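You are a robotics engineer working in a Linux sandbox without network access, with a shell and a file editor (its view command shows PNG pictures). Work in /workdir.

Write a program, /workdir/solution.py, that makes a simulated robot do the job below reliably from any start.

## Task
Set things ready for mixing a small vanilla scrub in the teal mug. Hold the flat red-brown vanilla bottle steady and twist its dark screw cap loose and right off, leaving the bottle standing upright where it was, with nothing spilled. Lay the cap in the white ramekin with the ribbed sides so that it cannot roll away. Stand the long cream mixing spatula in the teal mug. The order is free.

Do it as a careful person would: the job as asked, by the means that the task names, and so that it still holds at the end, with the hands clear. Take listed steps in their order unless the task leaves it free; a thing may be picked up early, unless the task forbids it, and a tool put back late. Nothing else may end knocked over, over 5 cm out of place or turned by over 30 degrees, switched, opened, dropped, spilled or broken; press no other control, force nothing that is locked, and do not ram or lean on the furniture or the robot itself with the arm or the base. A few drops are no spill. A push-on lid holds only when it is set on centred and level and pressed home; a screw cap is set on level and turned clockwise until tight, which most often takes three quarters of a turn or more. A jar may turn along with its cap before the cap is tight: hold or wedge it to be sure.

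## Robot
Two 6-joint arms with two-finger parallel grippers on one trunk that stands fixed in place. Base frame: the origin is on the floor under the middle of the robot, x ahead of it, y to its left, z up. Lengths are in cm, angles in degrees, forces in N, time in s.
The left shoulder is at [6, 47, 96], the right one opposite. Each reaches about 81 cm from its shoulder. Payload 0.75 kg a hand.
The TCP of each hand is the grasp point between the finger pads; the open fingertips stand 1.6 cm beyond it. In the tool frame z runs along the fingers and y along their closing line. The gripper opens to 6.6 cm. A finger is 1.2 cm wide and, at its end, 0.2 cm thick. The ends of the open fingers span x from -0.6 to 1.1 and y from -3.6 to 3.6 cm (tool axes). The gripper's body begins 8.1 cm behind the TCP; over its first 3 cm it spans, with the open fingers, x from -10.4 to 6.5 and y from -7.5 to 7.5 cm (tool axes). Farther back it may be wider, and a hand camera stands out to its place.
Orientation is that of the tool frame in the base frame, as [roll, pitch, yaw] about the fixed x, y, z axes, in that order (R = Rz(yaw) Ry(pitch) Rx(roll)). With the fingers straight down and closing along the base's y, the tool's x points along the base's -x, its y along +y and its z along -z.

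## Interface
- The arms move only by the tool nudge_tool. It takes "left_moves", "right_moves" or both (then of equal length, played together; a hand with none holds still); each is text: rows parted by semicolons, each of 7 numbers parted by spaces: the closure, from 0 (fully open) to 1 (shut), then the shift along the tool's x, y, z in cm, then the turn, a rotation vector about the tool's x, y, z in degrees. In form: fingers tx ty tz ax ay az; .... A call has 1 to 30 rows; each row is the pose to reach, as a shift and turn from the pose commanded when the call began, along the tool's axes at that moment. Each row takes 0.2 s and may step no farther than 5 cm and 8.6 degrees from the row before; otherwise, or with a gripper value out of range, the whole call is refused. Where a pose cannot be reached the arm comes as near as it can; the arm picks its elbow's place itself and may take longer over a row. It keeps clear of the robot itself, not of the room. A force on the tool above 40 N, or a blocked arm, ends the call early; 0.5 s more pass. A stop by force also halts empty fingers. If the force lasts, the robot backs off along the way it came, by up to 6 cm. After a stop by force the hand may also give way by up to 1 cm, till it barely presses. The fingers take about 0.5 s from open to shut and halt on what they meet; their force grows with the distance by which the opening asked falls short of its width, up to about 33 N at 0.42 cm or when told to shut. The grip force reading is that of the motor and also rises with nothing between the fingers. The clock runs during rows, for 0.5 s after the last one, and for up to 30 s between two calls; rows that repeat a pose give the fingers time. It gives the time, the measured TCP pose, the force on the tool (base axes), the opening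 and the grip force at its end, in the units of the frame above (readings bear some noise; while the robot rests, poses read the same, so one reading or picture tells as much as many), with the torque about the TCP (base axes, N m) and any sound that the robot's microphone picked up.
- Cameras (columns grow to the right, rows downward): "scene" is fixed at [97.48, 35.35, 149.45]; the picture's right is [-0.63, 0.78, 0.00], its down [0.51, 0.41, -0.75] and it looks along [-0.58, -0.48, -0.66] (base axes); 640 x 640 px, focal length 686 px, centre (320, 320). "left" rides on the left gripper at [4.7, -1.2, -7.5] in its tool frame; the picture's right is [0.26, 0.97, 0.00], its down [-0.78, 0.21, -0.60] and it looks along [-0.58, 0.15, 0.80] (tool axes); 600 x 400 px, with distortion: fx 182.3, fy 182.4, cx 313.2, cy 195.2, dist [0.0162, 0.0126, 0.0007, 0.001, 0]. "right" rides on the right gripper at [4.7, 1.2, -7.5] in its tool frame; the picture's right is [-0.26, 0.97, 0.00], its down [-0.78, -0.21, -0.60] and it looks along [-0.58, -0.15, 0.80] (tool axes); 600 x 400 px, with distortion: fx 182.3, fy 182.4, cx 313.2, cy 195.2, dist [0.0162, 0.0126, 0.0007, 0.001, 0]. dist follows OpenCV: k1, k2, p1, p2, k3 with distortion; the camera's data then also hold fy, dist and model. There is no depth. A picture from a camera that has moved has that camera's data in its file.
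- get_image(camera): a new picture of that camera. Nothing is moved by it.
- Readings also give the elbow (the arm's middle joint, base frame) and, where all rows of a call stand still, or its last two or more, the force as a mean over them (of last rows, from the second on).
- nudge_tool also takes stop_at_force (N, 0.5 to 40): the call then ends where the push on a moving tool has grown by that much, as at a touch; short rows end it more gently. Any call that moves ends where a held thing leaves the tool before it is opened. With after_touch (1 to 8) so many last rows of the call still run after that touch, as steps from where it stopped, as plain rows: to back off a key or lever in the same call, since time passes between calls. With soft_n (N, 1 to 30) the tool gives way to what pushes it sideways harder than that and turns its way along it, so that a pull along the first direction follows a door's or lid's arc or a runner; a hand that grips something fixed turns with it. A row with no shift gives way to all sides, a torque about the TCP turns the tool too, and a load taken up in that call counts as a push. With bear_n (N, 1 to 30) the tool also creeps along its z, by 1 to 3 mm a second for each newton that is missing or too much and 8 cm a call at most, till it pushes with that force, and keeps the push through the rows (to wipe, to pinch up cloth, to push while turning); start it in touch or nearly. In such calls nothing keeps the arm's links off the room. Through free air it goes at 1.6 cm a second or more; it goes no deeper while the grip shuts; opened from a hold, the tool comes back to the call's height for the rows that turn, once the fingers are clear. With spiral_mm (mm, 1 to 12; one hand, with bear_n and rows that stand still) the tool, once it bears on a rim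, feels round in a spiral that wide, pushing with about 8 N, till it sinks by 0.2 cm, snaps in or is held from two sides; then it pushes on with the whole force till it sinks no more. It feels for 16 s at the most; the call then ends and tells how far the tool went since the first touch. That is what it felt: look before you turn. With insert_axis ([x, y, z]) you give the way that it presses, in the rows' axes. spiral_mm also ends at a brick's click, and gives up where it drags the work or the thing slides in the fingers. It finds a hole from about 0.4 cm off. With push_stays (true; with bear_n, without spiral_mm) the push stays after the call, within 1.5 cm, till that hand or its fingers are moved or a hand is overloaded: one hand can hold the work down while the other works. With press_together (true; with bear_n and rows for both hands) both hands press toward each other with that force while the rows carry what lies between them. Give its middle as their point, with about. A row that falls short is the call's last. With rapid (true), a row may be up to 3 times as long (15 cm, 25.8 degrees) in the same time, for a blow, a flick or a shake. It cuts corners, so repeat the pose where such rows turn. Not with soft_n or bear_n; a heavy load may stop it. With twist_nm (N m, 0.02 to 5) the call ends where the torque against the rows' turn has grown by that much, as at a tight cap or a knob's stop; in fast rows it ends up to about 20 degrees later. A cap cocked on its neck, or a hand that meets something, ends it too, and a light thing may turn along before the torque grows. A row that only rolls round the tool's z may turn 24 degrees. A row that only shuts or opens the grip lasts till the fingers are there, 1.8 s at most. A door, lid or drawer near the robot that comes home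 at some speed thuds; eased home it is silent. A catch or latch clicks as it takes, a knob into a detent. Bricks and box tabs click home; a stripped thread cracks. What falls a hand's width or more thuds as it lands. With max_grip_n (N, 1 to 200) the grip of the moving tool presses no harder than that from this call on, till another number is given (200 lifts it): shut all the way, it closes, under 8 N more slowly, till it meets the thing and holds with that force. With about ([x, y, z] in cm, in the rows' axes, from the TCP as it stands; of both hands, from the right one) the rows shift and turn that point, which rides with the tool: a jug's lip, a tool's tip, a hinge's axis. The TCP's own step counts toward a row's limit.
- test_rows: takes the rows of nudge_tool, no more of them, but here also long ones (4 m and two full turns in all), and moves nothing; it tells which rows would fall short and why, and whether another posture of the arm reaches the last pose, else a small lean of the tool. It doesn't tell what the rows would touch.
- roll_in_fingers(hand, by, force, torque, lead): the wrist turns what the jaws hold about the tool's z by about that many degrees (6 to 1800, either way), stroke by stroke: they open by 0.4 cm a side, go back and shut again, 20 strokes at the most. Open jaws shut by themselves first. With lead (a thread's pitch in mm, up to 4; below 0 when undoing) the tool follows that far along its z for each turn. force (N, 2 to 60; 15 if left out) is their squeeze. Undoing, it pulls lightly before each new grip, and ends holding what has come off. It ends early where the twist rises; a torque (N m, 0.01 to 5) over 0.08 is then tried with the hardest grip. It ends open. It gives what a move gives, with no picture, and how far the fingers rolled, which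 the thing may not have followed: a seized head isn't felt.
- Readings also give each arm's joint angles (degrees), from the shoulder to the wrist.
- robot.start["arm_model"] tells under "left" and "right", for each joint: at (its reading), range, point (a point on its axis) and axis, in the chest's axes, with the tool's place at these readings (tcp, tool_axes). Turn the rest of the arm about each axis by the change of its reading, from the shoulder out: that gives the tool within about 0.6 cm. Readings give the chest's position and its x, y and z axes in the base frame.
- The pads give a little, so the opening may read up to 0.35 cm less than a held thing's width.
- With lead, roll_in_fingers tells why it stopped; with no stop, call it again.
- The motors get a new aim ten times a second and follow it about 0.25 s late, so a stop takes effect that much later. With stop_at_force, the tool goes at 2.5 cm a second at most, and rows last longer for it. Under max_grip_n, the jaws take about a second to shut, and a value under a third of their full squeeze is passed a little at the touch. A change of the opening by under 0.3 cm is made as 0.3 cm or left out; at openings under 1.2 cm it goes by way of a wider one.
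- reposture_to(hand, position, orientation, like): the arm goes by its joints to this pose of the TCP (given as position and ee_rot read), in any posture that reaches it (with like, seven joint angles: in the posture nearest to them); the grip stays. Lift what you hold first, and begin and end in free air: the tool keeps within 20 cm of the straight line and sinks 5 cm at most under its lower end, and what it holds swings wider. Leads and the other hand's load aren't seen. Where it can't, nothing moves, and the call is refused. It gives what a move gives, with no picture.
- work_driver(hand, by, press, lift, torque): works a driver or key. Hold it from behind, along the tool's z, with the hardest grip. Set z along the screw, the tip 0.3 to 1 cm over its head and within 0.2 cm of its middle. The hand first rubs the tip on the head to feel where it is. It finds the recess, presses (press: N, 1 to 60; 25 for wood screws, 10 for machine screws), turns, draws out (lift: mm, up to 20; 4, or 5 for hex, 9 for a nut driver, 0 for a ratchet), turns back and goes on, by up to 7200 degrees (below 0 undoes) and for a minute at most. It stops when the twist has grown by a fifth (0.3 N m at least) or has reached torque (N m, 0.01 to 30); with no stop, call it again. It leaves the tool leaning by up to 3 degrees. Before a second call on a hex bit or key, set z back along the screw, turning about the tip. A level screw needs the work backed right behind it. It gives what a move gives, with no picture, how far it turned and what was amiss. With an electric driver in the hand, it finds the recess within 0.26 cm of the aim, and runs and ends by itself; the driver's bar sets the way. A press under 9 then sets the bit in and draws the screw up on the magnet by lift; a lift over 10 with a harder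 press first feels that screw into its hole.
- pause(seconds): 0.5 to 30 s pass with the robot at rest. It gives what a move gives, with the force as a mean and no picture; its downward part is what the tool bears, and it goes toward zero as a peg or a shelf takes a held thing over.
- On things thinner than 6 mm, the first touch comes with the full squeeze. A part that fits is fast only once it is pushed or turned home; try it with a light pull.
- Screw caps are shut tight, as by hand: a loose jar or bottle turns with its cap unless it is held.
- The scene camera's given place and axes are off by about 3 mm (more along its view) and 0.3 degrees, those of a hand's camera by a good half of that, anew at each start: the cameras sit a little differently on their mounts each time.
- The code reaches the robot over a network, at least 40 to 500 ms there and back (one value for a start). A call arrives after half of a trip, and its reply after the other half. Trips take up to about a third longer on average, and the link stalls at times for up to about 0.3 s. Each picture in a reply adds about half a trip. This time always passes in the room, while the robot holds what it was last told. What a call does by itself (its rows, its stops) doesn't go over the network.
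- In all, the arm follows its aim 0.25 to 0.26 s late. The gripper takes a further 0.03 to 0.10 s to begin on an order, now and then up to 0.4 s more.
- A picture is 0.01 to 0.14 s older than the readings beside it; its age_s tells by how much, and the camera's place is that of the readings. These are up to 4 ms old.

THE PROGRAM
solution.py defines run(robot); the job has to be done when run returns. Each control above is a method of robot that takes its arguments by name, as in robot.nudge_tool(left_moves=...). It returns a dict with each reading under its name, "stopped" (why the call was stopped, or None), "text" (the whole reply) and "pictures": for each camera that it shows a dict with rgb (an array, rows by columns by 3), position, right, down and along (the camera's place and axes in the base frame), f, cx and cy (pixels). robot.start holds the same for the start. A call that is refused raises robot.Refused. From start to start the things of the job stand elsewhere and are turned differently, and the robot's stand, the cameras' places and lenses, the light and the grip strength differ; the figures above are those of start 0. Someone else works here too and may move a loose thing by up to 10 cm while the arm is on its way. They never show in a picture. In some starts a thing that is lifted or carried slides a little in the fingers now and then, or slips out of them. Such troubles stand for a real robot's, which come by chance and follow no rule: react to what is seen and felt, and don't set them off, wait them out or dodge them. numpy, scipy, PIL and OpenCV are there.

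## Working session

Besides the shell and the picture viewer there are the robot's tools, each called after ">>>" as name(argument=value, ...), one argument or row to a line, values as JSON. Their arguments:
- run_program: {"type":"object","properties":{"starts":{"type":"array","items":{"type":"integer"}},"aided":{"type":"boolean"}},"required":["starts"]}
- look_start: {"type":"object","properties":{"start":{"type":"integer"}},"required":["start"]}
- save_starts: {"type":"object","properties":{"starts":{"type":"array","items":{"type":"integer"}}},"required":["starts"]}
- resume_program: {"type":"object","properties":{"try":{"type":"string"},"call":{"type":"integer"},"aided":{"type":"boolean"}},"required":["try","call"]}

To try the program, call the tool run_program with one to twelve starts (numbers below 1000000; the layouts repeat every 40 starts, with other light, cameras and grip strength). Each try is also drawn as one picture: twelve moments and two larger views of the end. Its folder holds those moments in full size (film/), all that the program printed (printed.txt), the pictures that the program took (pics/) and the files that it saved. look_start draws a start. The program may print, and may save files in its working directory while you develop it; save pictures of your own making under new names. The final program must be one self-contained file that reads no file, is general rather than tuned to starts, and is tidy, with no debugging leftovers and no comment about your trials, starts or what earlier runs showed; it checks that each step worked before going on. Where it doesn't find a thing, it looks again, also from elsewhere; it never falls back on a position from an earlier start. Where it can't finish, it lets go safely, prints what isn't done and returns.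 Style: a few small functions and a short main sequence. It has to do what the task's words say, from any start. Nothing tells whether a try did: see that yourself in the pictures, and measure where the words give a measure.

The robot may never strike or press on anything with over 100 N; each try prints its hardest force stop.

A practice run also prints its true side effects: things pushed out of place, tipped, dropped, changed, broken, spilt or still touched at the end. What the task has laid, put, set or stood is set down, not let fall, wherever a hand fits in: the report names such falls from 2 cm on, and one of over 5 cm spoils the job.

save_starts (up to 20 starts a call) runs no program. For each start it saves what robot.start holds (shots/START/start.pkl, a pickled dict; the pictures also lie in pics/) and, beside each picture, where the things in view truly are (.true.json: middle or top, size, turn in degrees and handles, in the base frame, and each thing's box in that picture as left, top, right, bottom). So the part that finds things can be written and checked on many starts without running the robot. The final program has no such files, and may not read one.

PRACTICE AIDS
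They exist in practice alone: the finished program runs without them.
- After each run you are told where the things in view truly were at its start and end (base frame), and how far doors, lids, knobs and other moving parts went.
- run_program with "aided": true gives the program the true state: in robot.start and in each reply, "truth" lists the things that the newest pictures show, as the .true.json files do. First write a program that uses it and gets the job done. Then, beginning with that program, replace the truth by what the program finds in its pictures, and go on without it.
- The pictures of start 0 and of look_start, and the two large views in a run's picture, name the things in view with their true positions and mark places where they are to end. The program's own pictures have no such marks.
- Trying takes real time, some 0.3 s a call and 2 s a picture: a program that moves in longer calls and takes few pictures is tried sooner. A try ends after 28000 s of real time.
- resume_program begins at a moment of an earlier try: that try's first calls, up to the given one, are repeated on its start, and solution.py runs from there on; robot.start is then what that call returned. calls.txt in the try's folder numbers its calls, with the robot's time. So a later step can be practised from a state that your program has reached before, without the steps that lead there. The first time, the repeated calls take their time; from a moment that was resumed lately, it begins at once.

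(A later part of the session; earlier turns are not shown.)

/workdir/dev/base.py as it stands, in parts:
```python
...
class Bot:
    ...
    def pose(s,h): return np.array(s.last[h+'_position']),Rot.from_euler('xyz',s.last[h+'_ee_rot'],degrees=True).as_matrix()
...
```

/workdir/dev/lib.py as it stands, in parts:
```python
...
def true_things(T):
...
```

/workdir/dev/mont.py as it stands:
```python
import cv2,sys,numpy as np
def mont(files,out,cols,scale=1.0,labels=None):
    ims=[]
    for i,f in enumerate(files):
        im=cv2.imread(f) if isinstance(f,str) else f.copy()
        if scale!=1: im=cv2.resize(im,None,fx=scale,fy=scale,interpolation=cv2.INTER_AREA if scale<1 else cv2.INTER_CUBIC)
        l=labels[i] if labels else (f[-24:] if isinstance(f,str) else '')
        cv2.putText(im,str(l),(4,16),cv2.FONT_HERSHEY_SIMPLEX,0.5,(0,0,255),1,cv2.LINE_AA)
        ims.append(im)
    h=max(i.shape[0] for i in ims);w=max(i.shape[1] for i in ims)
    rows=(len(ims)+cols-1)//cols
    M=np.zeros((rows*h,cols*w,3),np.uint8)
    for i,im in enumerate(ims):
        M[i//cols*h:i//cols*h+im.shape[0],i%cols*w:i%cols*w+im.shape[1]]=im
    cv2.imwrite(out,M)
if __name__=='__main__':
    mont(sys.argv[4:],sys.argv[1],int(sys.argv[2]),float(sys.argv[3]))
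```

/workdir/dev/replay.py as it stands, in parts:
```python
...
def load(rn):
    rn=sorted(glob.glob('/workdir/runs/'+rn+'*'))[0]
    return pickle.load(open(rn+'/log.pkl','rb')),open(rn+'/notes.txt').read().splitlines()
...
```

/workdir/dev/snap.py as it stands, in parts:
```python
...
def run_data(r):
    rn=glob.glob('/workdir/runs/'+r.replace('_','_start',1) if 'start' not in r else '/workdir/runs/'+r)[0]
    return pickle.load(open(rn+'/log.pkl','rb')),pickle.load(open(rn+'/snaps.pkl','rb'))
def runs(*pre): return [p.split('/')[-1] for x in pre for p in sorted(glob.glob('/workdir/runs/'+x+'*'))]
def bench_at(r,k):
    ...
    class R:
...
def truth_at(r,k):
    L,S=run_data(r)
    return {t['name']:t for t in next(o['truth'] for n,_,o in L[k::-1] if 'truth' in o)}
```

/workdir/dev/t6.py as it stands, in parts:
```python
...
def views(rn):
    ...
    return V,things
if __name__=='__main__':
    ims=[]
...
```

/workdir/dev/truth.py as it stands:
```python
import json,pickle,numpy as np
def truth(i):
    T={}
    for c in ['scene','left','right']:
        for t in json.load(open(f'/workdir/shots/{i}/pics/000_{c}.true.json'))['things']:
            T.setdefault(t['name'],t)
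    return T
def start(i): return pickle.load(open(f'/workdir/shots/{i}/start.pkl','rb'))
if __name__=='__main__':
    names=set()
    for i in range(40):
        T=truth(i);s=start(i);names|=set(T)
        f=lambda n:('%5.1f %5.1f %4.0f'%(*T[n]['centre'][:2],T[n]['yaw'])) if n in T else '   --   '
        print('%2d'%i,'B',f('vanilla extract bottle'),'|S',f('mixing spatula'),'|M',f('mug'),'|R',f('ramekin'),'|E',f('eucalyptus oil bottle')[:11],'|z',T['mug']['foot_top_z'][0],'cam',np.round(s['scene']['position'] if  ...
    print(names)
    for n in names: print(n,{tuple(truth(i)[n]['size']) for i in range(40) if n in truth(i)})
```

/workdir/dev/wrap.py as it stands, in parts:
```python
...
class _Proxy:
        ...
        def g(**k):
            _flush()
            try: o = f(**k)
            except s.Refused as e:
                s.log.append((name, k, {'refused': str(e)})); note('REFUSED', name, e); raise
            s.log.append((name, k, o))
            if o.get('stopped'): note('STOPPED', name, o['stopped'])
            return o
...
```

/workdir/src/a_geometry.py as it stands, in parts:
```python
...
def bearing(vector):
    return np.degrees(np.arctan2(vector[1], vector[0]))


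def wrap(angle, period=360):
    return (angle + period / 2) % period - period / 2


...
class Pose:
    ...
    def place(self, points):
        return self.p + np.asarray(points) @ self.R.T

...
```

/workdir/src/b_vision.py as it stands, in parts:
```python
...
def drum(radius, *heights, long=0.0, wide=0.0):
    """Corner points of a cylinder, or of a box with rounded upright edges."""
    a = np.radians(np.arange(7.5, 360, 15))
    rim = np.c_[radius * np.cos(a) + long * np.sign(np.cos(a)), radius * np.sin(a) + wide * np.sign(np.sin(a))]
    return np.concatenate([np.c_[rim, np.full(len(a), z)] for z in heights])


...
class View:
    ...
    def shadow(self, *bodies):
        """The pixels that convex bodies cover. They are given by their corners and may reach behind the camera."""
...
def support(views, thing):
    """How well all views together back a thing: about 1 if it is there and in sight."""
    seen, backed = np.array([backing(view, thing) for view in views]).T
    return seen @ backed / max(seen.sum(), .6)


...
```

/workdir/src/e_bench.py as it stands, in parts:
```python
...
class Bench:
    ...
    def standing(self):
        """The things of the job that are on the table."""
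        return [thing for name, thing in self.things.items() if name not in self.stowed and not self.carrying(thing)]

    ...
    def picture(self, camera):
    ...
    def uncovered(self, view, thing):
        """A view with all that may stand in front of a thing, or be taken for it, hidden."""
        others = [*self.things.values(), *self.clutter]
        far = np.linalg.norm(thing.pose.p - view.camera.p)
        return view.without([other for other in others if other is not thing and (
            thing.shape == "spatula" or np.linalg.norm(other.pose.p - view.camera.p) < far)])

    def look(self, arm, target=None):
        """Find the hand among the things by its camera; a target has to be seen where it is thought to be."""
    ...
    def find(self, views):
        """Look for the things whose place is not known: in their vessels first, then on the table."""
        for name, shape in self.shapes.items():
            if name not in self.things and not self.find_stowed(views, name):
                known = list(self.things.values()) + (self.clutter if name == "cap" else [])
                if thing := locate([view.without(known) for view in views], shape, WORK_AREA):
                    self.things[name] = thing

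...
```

```bash
cd /workdir/dev; cat lib.py | head -40; cat r1.py; cat ed.py; cat h4.py | head -30; nproc; ls ../runs | sed 's/_start.*//' | uniq -c | tr '\n' ' '; ls ../runs/*/snaps.pkl | wc -l; du -sh ../runs; df -h /workdir | tail -1
```

```text
import glob,sys,pickle,json,time
for f in sorted(glob.glob('/workdir/src/[a-y]_*.py')): exec(compile(open(f).read(),f,'exec'))
sys.path.insert(0,'/workdir/dev')
from truth import truth,start
from mont import mont
np.set_printoptions(precision=2,suppress=True,linewidth=200)
def q6(o,h): return np.delete(o[h+'_joint angles'],2)
def true_things(T):
    if isinstance(T,list): T={t['name']:t for t in T}
    D={}
    for k,n,sh in [('bottle','vanilla extract bottle','capped'),('mug','mug','mug'),('ramekin','ramekin','ramekin'),('spatula','mixing spatula','spatula')]:
        if n not in T: continue
        t=T[n];c=np.array(t['centre'][:2])
        if k=='mug': c=c-1.87*rz(t['yaw'])[:2,0]
        D[k]=Thing(sh,on_table(*c,t['yaw']))
    return D
def read_pose(o,h): return Pose(np.array(o[h+'_position']),Rotation.from_euler('xyz',o[h+'_ee_rot'],degrees=True).as_matrix())
def mkview(o,name):
    v=View(name,o['pictures'][name])
    for h in SIDE:
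        if h==name: v.hide_fingers(read_pose(o,h),o[h+'_grip_width'])
        else: v.hide_balls(arm_balls(h,*forward(h,q6(o,h)),o[h+'_grip_width']))
    return v
def draw(v,things,scale=1,mask=True):
    im=cv2.resize(v.rgb[...,::-1].astype(np.uint8),None,fx=scale,fy=scale,interpolation=cv2.INTER_CUBIC)
    if mask:
        cs,_=cv2.findContours(cv2.resize(v.hidden,None,fx=scale,fy=scale),cv2.RETR_LIST,cv2.CHAIN_APPROX_SIMPLE);cv2.drawContours(im,cs,-1,(255,100,0),1)
    for t in things:
        P,N=outline(v,t,90)
        for u in v.project(t.pose.place(P)): cv2.circle(im,tuple(int(x) for x in np.rint((u+.5)*scale-.5)),0 if scale<2 else 1,(0,0,255),-1)
    return im
def note(*a): print(*a,flush=True)
def true_clutter(i):
    T=truth(i);e=T['eucalyptus oil bottle'];a=e['yaw']+70;o=np.array([*e['centre'][:2],0])
    tf=lambda x,y:(o+rz(a)@[x-51.5,y-12.5,0])[:2]
    C=[Thing(s,on_table(*tf(x,y))) for s,x,y in[('vial',51.5,12.5),('jar',55.5,0),('jar',63,11.5),('vial',60,-11.5),('vial',63.5,-18.5),('jar',75.5,-2.6)]]
    L=(GRID-o)@rz(a)+[51.5,12.5,0]
    return C,np.minimum(L[...,0]-20.5,20-L[...,1]).clip(0)
class R0:
    def __init__(s,st): s.start=st
from snap import *
rng=np.random.default_rng(0)
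def scores(b,arm,t):
    view,things=b.picture(arm.side),b.standing()
    arm.calibrate(view.without(b.stowed.values()),things,[SETTLED*(3 if x is t else 1) for x in things]);view.camera=arm.tool()@arm.mount
    v=b.uncovered(view,t);P,N,U=outline_in_sight(v,t);seen,fine=backing(v,t)
    if len(P)<5: return seen,fine,0,0
    r=int(np.clip(.3*v.focal[0]/np.linalg.norm(t.pose.p-v.camera.p),3,7))
    o,c=edge_offsets(v,t,U,N,r+2)
    return seen,fine,edge_score(v,t,U,N,r),np.mean(c*np.exp(-.5*(o/r)**2))
R=[]
for r in runs(*sys.argv[1:]):
    L,S=run_data(r)
    for k,s in S.items():
        if s['target']:
            for d in (0,2.5,6):
                b,_=bench_at(r,k);t=b.things[s['target']];a=rng.uniform(0,360)
                t.pose=t.pose.moved(rz(a)@[d,0,0],[0,0,rng.normal()*d*3.])
                R.append((r[9:],k,t.shape,d,*scores(b,b.arms[L[k][1]['camera']],t)))
pickle.dump(R,open('/tmp/R.pkl','wb'))
for sh in('spatula','capped','bottle','mug','ramekin'):
    for d in(0,2.5,6):
        X=[x for x in R if x[2]==sh and x[3]==d and x[4]>.15]
        if X: print(sh,d,len(X),*[np.percentile([x[j] for x in X],[0,10,25,50,75,90,100]) for j in(5,6,7)])
for x in R:
    if x[3]==0 and x[4]>.15 and x[5]<.45: print(x[:3],np.array(x[4:]))
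def sub(f,a,b,new):
    f='/workdir/src/'+f;s=open(f).read();i=s.index(a);j=s.index(b,i) if b else len(s)
    open(f,'w').write(s[:i]+new+s[j:])
def rep(f,a,b):
    f='/workdir/src/'+f;s=open(f).read();assert a in s,(f,a);open(f,'w').write(s.replace(a,b))
from snap import *
import lib
N=lib.note
for r in runs(*sys.argv[1:]):
    L,S=run_data(r);G=None
    for k,s in S.items():
        if not any(a['load'] for a in s['arms'].values()): G=None
        if s['who']=='<listcomp>' or s['who']=='swung':
            if L[k][1].get('camera')!='scene' or not(k+2 in S and L[k+1][1].get('camera')=='left'): continue
            b,_=bench_at(r,k);arm=next((a for a in b.arms.values() if a.load),None)
            if not arm: continue
            G=G or arm.grasp.pose;tool=arm.tool();true=tool@G.inverse()
            V=[b.picture(c) for c in('scene','left','right')]
            lib.note=N;print(r[9:],k,arm.side[0],end=' ');p=hanging(V,Thing('spatula',true),tool);lib.note=lambda *a:0;out=[]
            pinch=true.inverse().place(tool.back(-1.4).p)[0]*np.eye(3)[0]
            for sw,sl in[(15,0),(-15,0),(30,0),(-30,0),(60,0),(-60,0),(0,-3),(45,-1.5)]:
                q=true@Pose(pinch+ry(sw)@([sl,0,0]-pinch),ry(sw))
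                x=hanging(V,Thing("spatula",q),tool) or q;out.append('%.1f'%np.linalg.norm(x.place([8.7,0,0])-true.place([8.7,0,0])))
            print('->',p is not None,*out)
2
      1 003       3 004       2 005       4 006       8 007       1 008       1 009       1 010       1 011       1 012       1 013       1 014       1 015       1 016       2 017       2 018       6 019       6 020       1 021       6 022 19
2.4G	../runs
/dev/vda        252G  4.1G   78G   5% /
```

```bash
cd /workdir/dev; cat > sv.py <<'E'
from snap import *
import lib
lib.note=lambda *a:0
def surveys(r):
    L,S=run_data(r);K=sorted(S);out=[];cur=None
    for k in K:
        s=S[k]
        if s['who']=='survey':
            if not [n for n in s['things'] if n not in [a['load'] for a in s['arms'].values()]] and (cur is None or len(cur)>=5): cur=[k];out.append(cur)
            else: cur.append(k)
        elif s['who']=='look' and cur and s['target'] is None and (len(cur)-1)%4<3 and len(cur)<1+4*sum(a['load'] is None for a in S[cur[0]]['arms'].values()): cur.append(k)
        else: cur=None
    return out
def replay(r,ks):
    L,S=run_data(r);b,_=bench_at(r,ks[0]);views=[]
    for k in ks:
        for h,a in b.arms.items(): a.q,a.opening=S[k]['arms'][h]['q'],S[k]['arms'][h]['opening']
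        b.robot.j=k;cam=L[k][1]['camera']
        views.append(b.picture('scene') if cam=='scene' else b.look(b.arms[cam]))
        if len(views)==1: b.find(views)
    return b,views
def errs(b,r,k):
    try: T=truth_at(r,k)
    except StopIteration: return {}
    L,S=run_data(r);A={}
    for j in range(k+1):
        for t in L[j][2].get('truth',[]): A[t['name']]=t
    D=true_things(A)
    return {n:(np.linalg.norm((t.pose.p-D[n].pose.p)[:2]),wrap(bearing(t.pose.R[:,0])-bearing(D[n].pose.R[:,0]),{'spatula':360,'bottle':180}.get(n,1e-9))) for n,t in b.things.items() if n in D}
if __name__=='__main__':
  for r in runs(*sys.argv[1:]):
    for ks in surveys(r):
        t0=time.time();b,V=replay(r,ks);E=errs(b,r,ks[-1])
        print(r,ks[0],len(ks),*['%s %.2f/%.2f(%.1f,%.0f)'%(n[:3],support(V[:1],t),support([b.uncovered(v,t) for v in V],t),*E.get(n,(-1,0))) for n,t in b.things.items() if t in b.standing()],'%.0fs'%(time.time()-t0),flush=True)
E
python sv.py 019 020 > /tmp/a.txt 2>&1 & python sv.py 021 022 > /tmp/b.txt 2>&1; wait; cat /tmp/a.txt /tmp/b.txt
```

```text
019_start40 3 4 mug 1.17/1.00(0.2,-0) bot 0.94/0.85(0.5,-2) ram 1.05/1.04(0.5,-0) spa 1.06/1.05(0.5,0) 4s
019_start40 167 4 mug 1.12/1.00(0.2,0) bot 0.96/0.90(0.4,-1) ram 1.05/1.02(0.5,-0) 1s
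019_start40 193 4 mug 1.12/0.95(0.2,-0) bot 0.97/0.93(0.4,-1) ram 1.02/1.01(0.6,0) 1s
019_start42 3 4 mug 0.87/0.83(0.5,0) bot 0.91/0.90(0.5,-1) ram 1.04/0.99(0.7,-0) spa 1.06/1.01(0.5,0) 3s
019_start42 29 4 mug 0.86/0.83(0.5,0) bot 0.90/0.91(0.5,-1) ram 1.01/0.87(0.6,-0) spa 0.97/1.01(0.5,-0) 3s
019_start42 103 4 mug 0.89/0.81(0.4,-0) bot 0.94/0.91(0.5,-0) ram 1.04/0.82(0.6,0) 3s
019_start43 3 4 mug 1.01/0.87(0.8,-0) bot 0.91/0.75(0.6,-0) spa 1.08/1.02(0.7,1) 4s
019_start43 20 4 mug 1.06/1.02(0.7,0) bot 1.02/0.92(0.7,-0) spa 1.07/1.05(0.6,1) 4s
019_start43 53 4 mug 1.08/0.91(0.7,0) bot 1.05/0.91(0.7,-0) spa 1.07/1.05(0.6,0) 4s
019_start44 3 4 mug 0.96/0.77(0.6,-0) bot 0.70/0.73(0.3,-3) ram 0.99/0.89(0.6,0) spa 0.96/0.85(0.4,-0) 4s
019_start46 3 4 mug 0.95/0.84(1.1,0) bot 0.91/0.84(1.0,-0) ram 1.03/0.77(0.9,0) spa 1.01/1.03(0.9,0) 3s
019_start46 70 4 mug 0.98/0.81(1.1,-0) bot 0.92/0.83(1.0,-1) ram 1.05/1.01(1.0,-0) 1s
019_start46 100 4 mug 0.99/0.82(1.0,-0) bot 0.93/0.78(1.0,-1) ram 1.05/1.01(1.0,-0) 1s
019_start68 3 4 mug 1.06/0.87(0.2,0) bot 0.94/0.90(0.3,1) ram 1.01/1.00(0.2,-0) spa 0.96/0.94(0.3,-0) 4s
019_start68 32 4 mug 1.07/0.85(0.2,-0) bot 0.93/0.87(0.3,1) ram 1.03/0.93(0.2,0) spa 1.04/1.01(0.2,1) 4s
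019_start68 63 4 mug 1.08/0.84(0.2,0) bot 0.91/0.84(0.3,1) ram 1.01/0.92(0.2,0) spa 1.06/1.02(0.3,-0) 4s
020_start42 3 9 mug 0.86/0.81(0.5,-0) bot 0.89/0.88(0.5,-1) ram 1.04/0.98(0.6,-0) spa 1.05/1.02(0.5,0) 4s
020_start42 46 5 mug 0.90/0.82(0.5,0) bot 0.95/0.91(0.5,-2) ram 1.06/1.03(0.6,0) 1s
020_start42 67 5 mug 0.92/0.83(0.5,-0) bot 0.95/0.88(0.5,-2) ram 1.06/1.00(0.6,-0) 1s
020_start42 88 5 mug 0.88/0.77(0.5,0) bot 0.95/0.91(0.5,-1) ram 1.06/0.92(0.6,0) 1s
020_start42 109 5 mug 0.90/0.84(0.5,-0) bot 0.95/0.93(0.5,-2) ram 1.06/1.02(0.6,-0) 1s
020_start43 3 9 mug 1.06/0.93(0.7,0) bot 0.99/0.83(0.7,-0) spa 1.08/1.03(0.6,0) 4s
020_start43 41 9 mug 1.07/0.95(0.7,0) bot 1.02/0.88(0.7,-1) spa 1.07/0.97(0.6,0) 4s
020_start43 75 9 mug 1.04/0.91(0.8,0) bot 1.04/0.87(0.7,-1) spa 1.07/1.00(0.6,1) 4s
020_start43 107 9 mug 1.03/0.98(0.8,0) bot 1.06/0.89(0.7,-0) spa 1.07/1.02(0.7,-0) 4s
020_start43 147 5 mug 1.08/1.01(0.7,-0) bot 1.05/0.88(0.7,-1) 1s
020_start45 3 9 mug 1.12/1.01(0.1,-0) bot 0.99/0.87(0.1,0) ram 1.07/1.01(0.1,0) spa 1.08/0.95(0.0,1) 4s
020_start45 114 9 mug 1.05/0.95(0.1,-0) bot 0.96/0.86(0.0,-1) ram 1.05/1.01(0.1,0) 2s
020_start45 190 9 mug 1.06/0.96(0.0,-0) bot 0.99/0.91(0.0,-2) ram 1.05/1.02(0.1,-0) 2s
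020_start46 3 9 mug 0.95/0.87(1.1,-0) bot 0.93/0.82(1.0,-1) ram 1.01/0.85(0.9,-0) spa 1.08/0.93(0.9,0) 4s
020_start68 3 9 mug 1.07/0.94(0.2,0) bot 0.98/0.89(0.2,1) ram 0.97/0.95(0.3,0) spa 0.95/0.99(0.2,-0) 4s
020_start68 53 5 mug 1.09/0.95(0.2,-0) bot 0.98/0.93(0.2,1) ram 1.02/0.94(0.2,0) 1s
020_start68 79 5 mug 1.10/0.98(0.2,-0) bot 0.97/0.94(0.2,1) ram 1.02/0.97(0.2,-0) 1s
020_start68 105 5 mug 1.10/0.94(0.2,0) bot 0.97/0.93(0.2,1) ram 1.03/0.99(0.2,0) 1s
020_start68 131 5 mug 1.11/0.94(0.2,0) bot 0.98/0.91(0.2,1) ram 1.02/0.93(0.2,0) 1s
020_start79 3 9 mug 0.96/0.82(0.4,0) bot 0.88/0.85(0.5,-0) ram 1.03/0.98(0.4,0) spa 0.99/0.98(0.5,1) 4s
020_start79 61 9 mug 0.95/0.75(0.5,-0) bot 0.96/0.87(0.4,-0) ram 1.04/0.87(0.5,-0) spa 1.01/1.03(0.5,0) 4s
020_start79 100 9 mug 0.94/0.72(0.4,-0) bot 0.95/0.81(0.4,0) ram 1.04/0.89(0.5,-0) spa 0.99/0.96(0.5,0) 4s
022_start42 5 9 mug 0.87/0.81(0.5,0) bot 0.89/0.89(0.5,-1) ram 1.05/1.01(0.6,-0) spa 1.09/1.04(0.5,0) 4s
022_start42 43 9 mug 0.88/0.84(0.5,-0) bot 0.90/0.91(0.5,-1) ram 1.05/0.95(0.6,0) spa 0.77/1.04(0.6,0) 4s
022_start43 5 9 mug 0.90/0.93(0.6,-0) bot 1.03/0.87(0.8,-1) ram 0.60/0.44(43.9,-0) spa 0.91/0.94(0.8,-0) 4s
022_start43 90 5 mug 1.07/1.02(0.7,0) bot 1.07/0.97(0.7,-0) 1s
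022_start43 127 5 mug 1.08/1.15(0.7,0) bot 1.06/0.95(0.7,-0) 1s
022_start43 172 5 mug 1.08/1.02(0.7,-0) bot 1.06/0.89(0.7,-1) 1s
022_start43 210 5 mug 1.08/1.06(0.7,-0) bot 1.06/0.94(0.7,-0) 1s
022_start68 5 9 mug 1.09/0.92(0.2,-0) bot 0.98/0.88(0.2,1) ram 0.97/0.95(0.3,0) spa 0.94/0.96(0.2,-0) 4s
022_start68 168 9 mug 1.09/0.91(0.3,-0) bot 0.96/0.85(0.2,1) ram 1.02/0.94(0.3,-0) 2s
022_start68 195 9 mug 1.10/0.91(0.2,-0) bot 0.95/0.85(0.2,1) ram 1.02/0.97(0.3,0) 2s
022_start68 222 9 mug 1.08/0.87(0.2,0) bot 0.96/0.83(0.3,1) ram 1.06/0.95(0.3,-0) 2s
022_start68 249 9 mug 1.09/0.92(0.2,0) bot 0.97/0.84(0.3,1) ram 1.05/0.98(0.3,-0) 2s
022_start69 5 9 mug 1.00/0.97(0.6,0) bot 0.95/0.78(0.5,-0) ram 0.89/0.88(0.3,0) spa 1.09/1.02(0.3,0) 4s
022_start69 50 9 mug 1.01/0.98(0.6,0) bot 0.98/0.84(0.5,0) ram 0.91/0.91(0.4,-0) spa 1.08/1.04(0.3,0) 4s
022_start69 94 9 mug 1.05/1.00(0.6,0) bot 0.96/0.83(0.5,0) ram 0.91/0.90(0.4,0) spa 1.08/1.04(0.3,0) 4s
022_start72 5 9 mug 1.14/0.97(0.7,-0) bot 1.03/0.88(0.7,0) ram 1.01/0.99(0.7,0) spa 0.69/0.91(0.7,-0) 4s
022_start72 53 9 mug 1.15/1.00(0.7,-0) bot 1.01/0.87(0.7,0) ram 1.03/0.99(0.7,0) spa 0.53/0.71(8.2,-180) 4s
022_start72 99 5 mug 1.17/1.05(0.7,0) bot 1.03/0.97(0.7,0) ram 1.03/1.00(0.7,0) 1s
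022_start72 117 5 mug 1.15/1.03(0.7,-0) bot 1.02/0.92(0.7,0) ram 1.03/1.00(0.7,0) 1s
022_start72 135 5 mug 1.17/0.97(0.6,0) bot 1.01/0.95(0.8,0) ram 1.03/0.99(0.7,0) 1s
022_start79 5 9 mug 0.98/0.85(0.5,0) bot 0.88/0.88(0.5,-0) ram 1.03/1.00(0.4,-0) spa 1.00/1.00(0.5,0) 4s
```

```bash
cd /workdir/dev; cat > c1.py <<'E'
from snap import *
import lib
D=[]
for r in runs('019','020','022'):
    L,S=run_data(r)
    for k,s in S.items():
        if 'ramekin' not in s['things'] or (s['who']=='survey' and 0): continue
        T=truth_at(r,k);A={}
        for j in range(k+1):
            for t in L[j][2].get('truth',[]): A[t['name']]=t
        if 'ramekin' not in A: continue
        b,_=bench_at(r,k);ram=b.things['ramekin']
        if np.linalg.norm(ram.pose.p[:2]-A['ramekin']['centre'][:2])>2: continue
        c=np.array(A['vanilla cap']['centre']);inside=np.linalg.norm(c[:2]-ram.pose.p[:2])<4 and c[2]<78
        if not inside and (np.linalg.norm(c[:2]-ram.pose.p[:2])<8 or k%3): continue
        cam=L[k][1]['camera']
        if cam!='scene':
            k1=min([j for j in S if j>k],default=k);b.arms[cam].error=S[k1]['arms'][cam]['error']
        v=b.picture(cam);m=v.shadow(ram.pose.place(drum(3.7,4.4)))
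        if (m>v.hidden).sum()<200: continue
        ys,xs=np.nonzero(m);sl=np.s_[max(ys.min()-40,0):ys.max()+40,max(xs.min()-40,0):xs.max()+40]
        D.append(dict(r=r,k=k,cam=cam,inside=inside,rgb=v.rgb[sl].astype(np.uint8),white=v.white,mask=(m>v.hidden)[sl],scale=v.focal[0]/np.linalg.norm(ram.pose.p-v.camera.p)))
pickle.dump(D,open('/tmp/C.pkl','wb'));print(len(D),sum(d['inside'] for d in D))
E
python c1.py; cat > c2.py <<'E'
from lib import *
D=pickle.load(open('/tmp/C.pkl','rb'))
def feats(d):
    small,large=(cv2.getStructuringElement(cv2.MORPH_ELLIPSE,(int(s*d['scale'])+1,)*2) for s in(1,3.6))
    red,green,_=np.moveaxis(np.log(cv2.blur(d['rgb'].astype(np.float32),(3,3))/d['white']+.04),2,0)
    bh=cv2.morphologyEx(green,cv2.MORPH_BLACKHAT,large);rg=red-green
    return [cv2.erode((x*d['mask']).astype(np.float32),small).max() for x in(bh+5*rg,bh,5*rg,5*cv2.morphologyEx(rg,cv2.MORPH_TOPHAT,large))]
for cam in('scene','hand'):
  for ins in(0,1):
    X=[d for d in D if d['inside']==ins and (d['cam']=='scene')==(cam=='scene')];F=np.array([feats(d) for d in X])
    print(cam,ins,len(X),*[np.percentile(F[:,j],[0,10,50,90,97,100]) for j in range(4)])
    for d,f in zip(X,F): d['f']=f
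P=sorted([d for d in D if d['inside']],key=lambda d:d['f'][0])[::2][:24];N=sorted([d for d in D if not d['inside']],key=lambda d:-d['f'][0])[:24]
ims=[cv2.resize(np.clip((d['rgb']/d['white'])**.6*230,0,255).astype(np.uint8)[...,::-1],(200,200)) for d in P+N]
mont(ims,'/workdir/dev/z.png',8,1.,['%s %d %.2f'%(d['r'][-2:],d['k'],d['f'][0]) for d in P+N])
E
python c2.py
```

```text
172 53
scene 0 65 [0.15 0.42 0.66 0.74 0.76 0.79] [0.08 0.4  0.57 0.67 0.68 0.71] [0.04 0.05 0.08 0.11 0.11 0.13] [0.04 0.04 0.06 0.09 0.1  0.11]
scene 1 22 [0.   0.54 0.62 1.21 1.68 1.75] [0.   0.32 0.52 0.81 1.18 1.21] [0.   0.08 0.24 0.41 0.45 0.5 ] [0.   0.06 0.21 0.36 0.43 0.44]
hand 0 54 [0.   0.26 0.48 0.7  0.83 1.02] [0.   0.17 0.39 0.58 0.72 0.85] [0.   0.03 0.11 0.16 0.18 0.19] [0.   0.04 0.08 0.12 0.13 0.17]
hand 1 31 [0.35 0.57 0.83 1.36 1.51 1.51] [0.23 0.3  0.44 0.88 0.98 1.02] [0.11 0.15 0.44 0.58 0.63 0.66] [0.06 0.09 0.36 0.51 0.57 0.72]
```

View /workdir/dev/z.png

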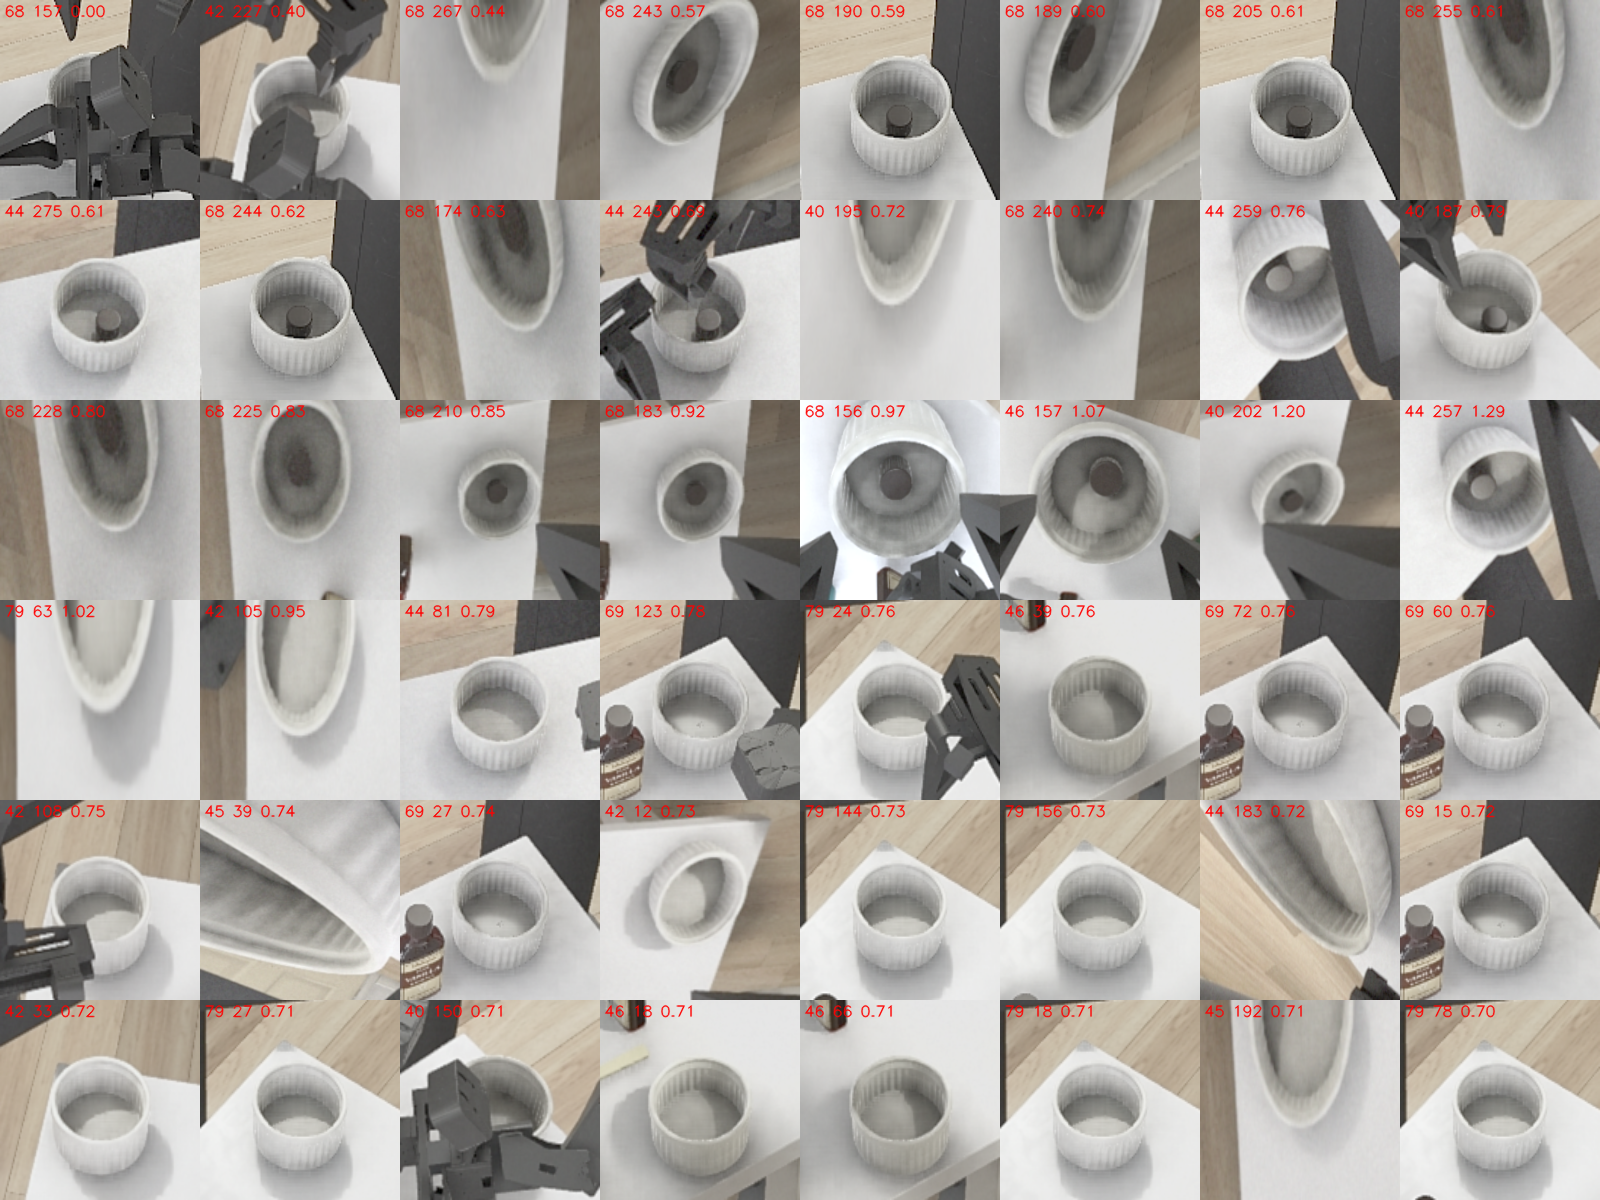

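```bash
cd /workdir/dev; cat >> c2.py <<'E'
import collections
G=collections.defaultdict(list)
for d in D:
    if d['inside']: G[d['r']].append('%d%s:%.2f'%(d['k'],d['cam'][0],d['f'][2]))
for r in G: print(r,*G[r][:14])
E
python c2.py | tail -8; cat p2.py; cat p1.py | head -30
```

```text
hand 1 31 [0.35 0.57 0.83 1.36 1.51 1.51] [0.23 0.3  0.44 0.88 0.98 1.02] [0.11 0.15 0.44 0.58 0.63 0.66] [0.06 0.09 0.36 0.51 0.57 0.72]
019_start40 186r:0.35 187s:0.19 195l:0.12 202r:0.49 208s:0.11
019_start44 242l:0.63 243s:0.18 257l:0.26 259l:0.16 261l:0.15 275s:0.20
020_start45 271l:0.44 272s:0.15 280s:0.19
020_start46 157l:0.48 158s:0.42 166s:0.50
022_start42 226l:0.52 227s:0.07 238s:0.32 257s:0.36
022_start68 156r:0.25 157s:0.00 171l:0.44 174l:0.53 178s:0.26 183r:0.44 186r:0.11 189r:0.54 190s:0.25 198l:0.42 201l:0.39 205s:0.25 210r:0.39 216r:0.15
022_start79 178l:0.52 179s:0.42 211s:0.07
from lib import *
for i in map(int,sys.argv[1:]):
    b=true_bench(i);t=time.time();print(i,end=' ')
    try: plan_stowing(b,b.things["spatula"]) or plan_making_way(b,b.things["spatula"])
    except Trouble: pass
from lib import *
import lib
tilt=lambda g:np.degrees(np.arccos(-g.pose.R[2,2]))
for i in (map(int,sys.argv[1:]) if len(sys.argv)>1 else range(40)):
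    b=true_bench(i);T=b.things;t=time.time();out=[]
    lib.note=lambda *a:out.append(a[0])
    axes=rz(i*77%360)@ry(120);T['spatula']=b.stowed['spatula']=Thing('spatula',Pose(T['mug'].pose.p+rz(i*77%360)@[3.4,0,9.6]-(8.5/axes[2,0]+8.7)*axes[:,0],axes))
    try:
        h,g,site,ready=plan_uncapping(b,T['bottle']);out.append('%s w%.1f t%.0f %s %s'%(h.side[0],g.width,tilt(g),T['bottle'].pose.offset_to(site)[[0,1,5]].round().astype(int).tolist(),ready))
        if ready:
            c0,p=reach(b,h,T['bottle'],g,site);hb=h.balls(p[-1],g.width)
            c,(a,tg,path)=twister(picks(b,T['bottle'],TWISTS,on_table(*site.p[:2])),h,hb)
            out.append('hold %.0f q3 %.0f q5 %.0f | twist %.0f t%.0f q3 %.0f q5 %.0f gap %.1f'%(c0,p[:,2].min(),abs(p[:,4]).min(),c,tilt(tg),path[:,2].min(),abs(path[:,4]).min(),apart(a.balls(path,4.5),hb)))
            cap=Thing('cap',site);out.append('cap %.0f'%stowing(b,a,cap,Pose(-9*UP,np.eye(3))@tg.pose)[0])
    except Trouble as e: pass
    print(i,*out,'| %.0fs'%(time.time()-t),flush=True)
```

```bash
cd /workdir/dev; cat > c3.py <<'E'
from lib import *
import collections
D=pickle.load(open('/tmp/C.pkl','rb'))
for eps,sz,med in((.04,1,0),(.04,1,1),(.01,1,0),(.01,1,1),(.01,1.3,1),(.01,.8,1)):
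    for d in D:
        small=cv2.getStructuringElement(cv2.MORPH_ELLIPSE,(int(sz*d['scale'])+1,)*2)
        red,green,_=np.moveaxis(np.log(cv2.GaussianBlur(d['rgb'].astype(np.float32),(0,0),1.5)/d['white']+eps),2,0);rg=red-green
        rg=rg-med*np.median(rg[d['mask']]);d['f']=cv2.erode((rg*d['mask']).astype(np.float32),small).max()*100
    G=collections.defaultdict(list)
    for d in D:
        if d['inside']: G[d['r']].append(d['f'])
    print(eps,sz,med,'neg',np.percentile([d['f'] for d in D if not d['inside']],[50,90,97,100]),'first',np.array([g[0] for g in G.values()]),'pos',np.percentile([d['f'] for d in D if d['inside']],[10,25,50]))
E
python c3.py
```

```text
0.04 1 0 neg [2.   2.85 3.23 4.12] first [ 7.67 14.14  9.72 10.43 11.52  5.57 10.79] pos [2.3  4.45 6.68]
0.04 1 1 neg [0.69 1.18 1.43 1.92] first [ 6.58 14.36  8.4   8.78 10.72  7.02  9.2 ] pos [0.5  3.04 5.46]
0.01 1 0 neg [2.17 3.09 3.49 4.51] first [ 8.86 16.15 11.19 12.34 12.89  6.41 12.95] pos [2.49 5.11 7.91]
0.01 1 1 neg [0.76 1.31 1.54 2.15] first [ 7.7  16.38  9.79 10.55 12.05  7.96 11.24] pos [0.56 3.33 6.65]
0.01 1.3 1 neg [0.59 1.08 1.2  1.69] first [ 6.31 15.33  8.8   9.61 11.21  7.12 10.87] pos [0.35 3.2  5.4 ]
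0.01 0.8 1 neg [0.94 1.6  1.84 2.33] first [ 8.08 16.85 10.38 10.72 12.2   8.61 11.53] pos [0.67 4.46 8.03]
```

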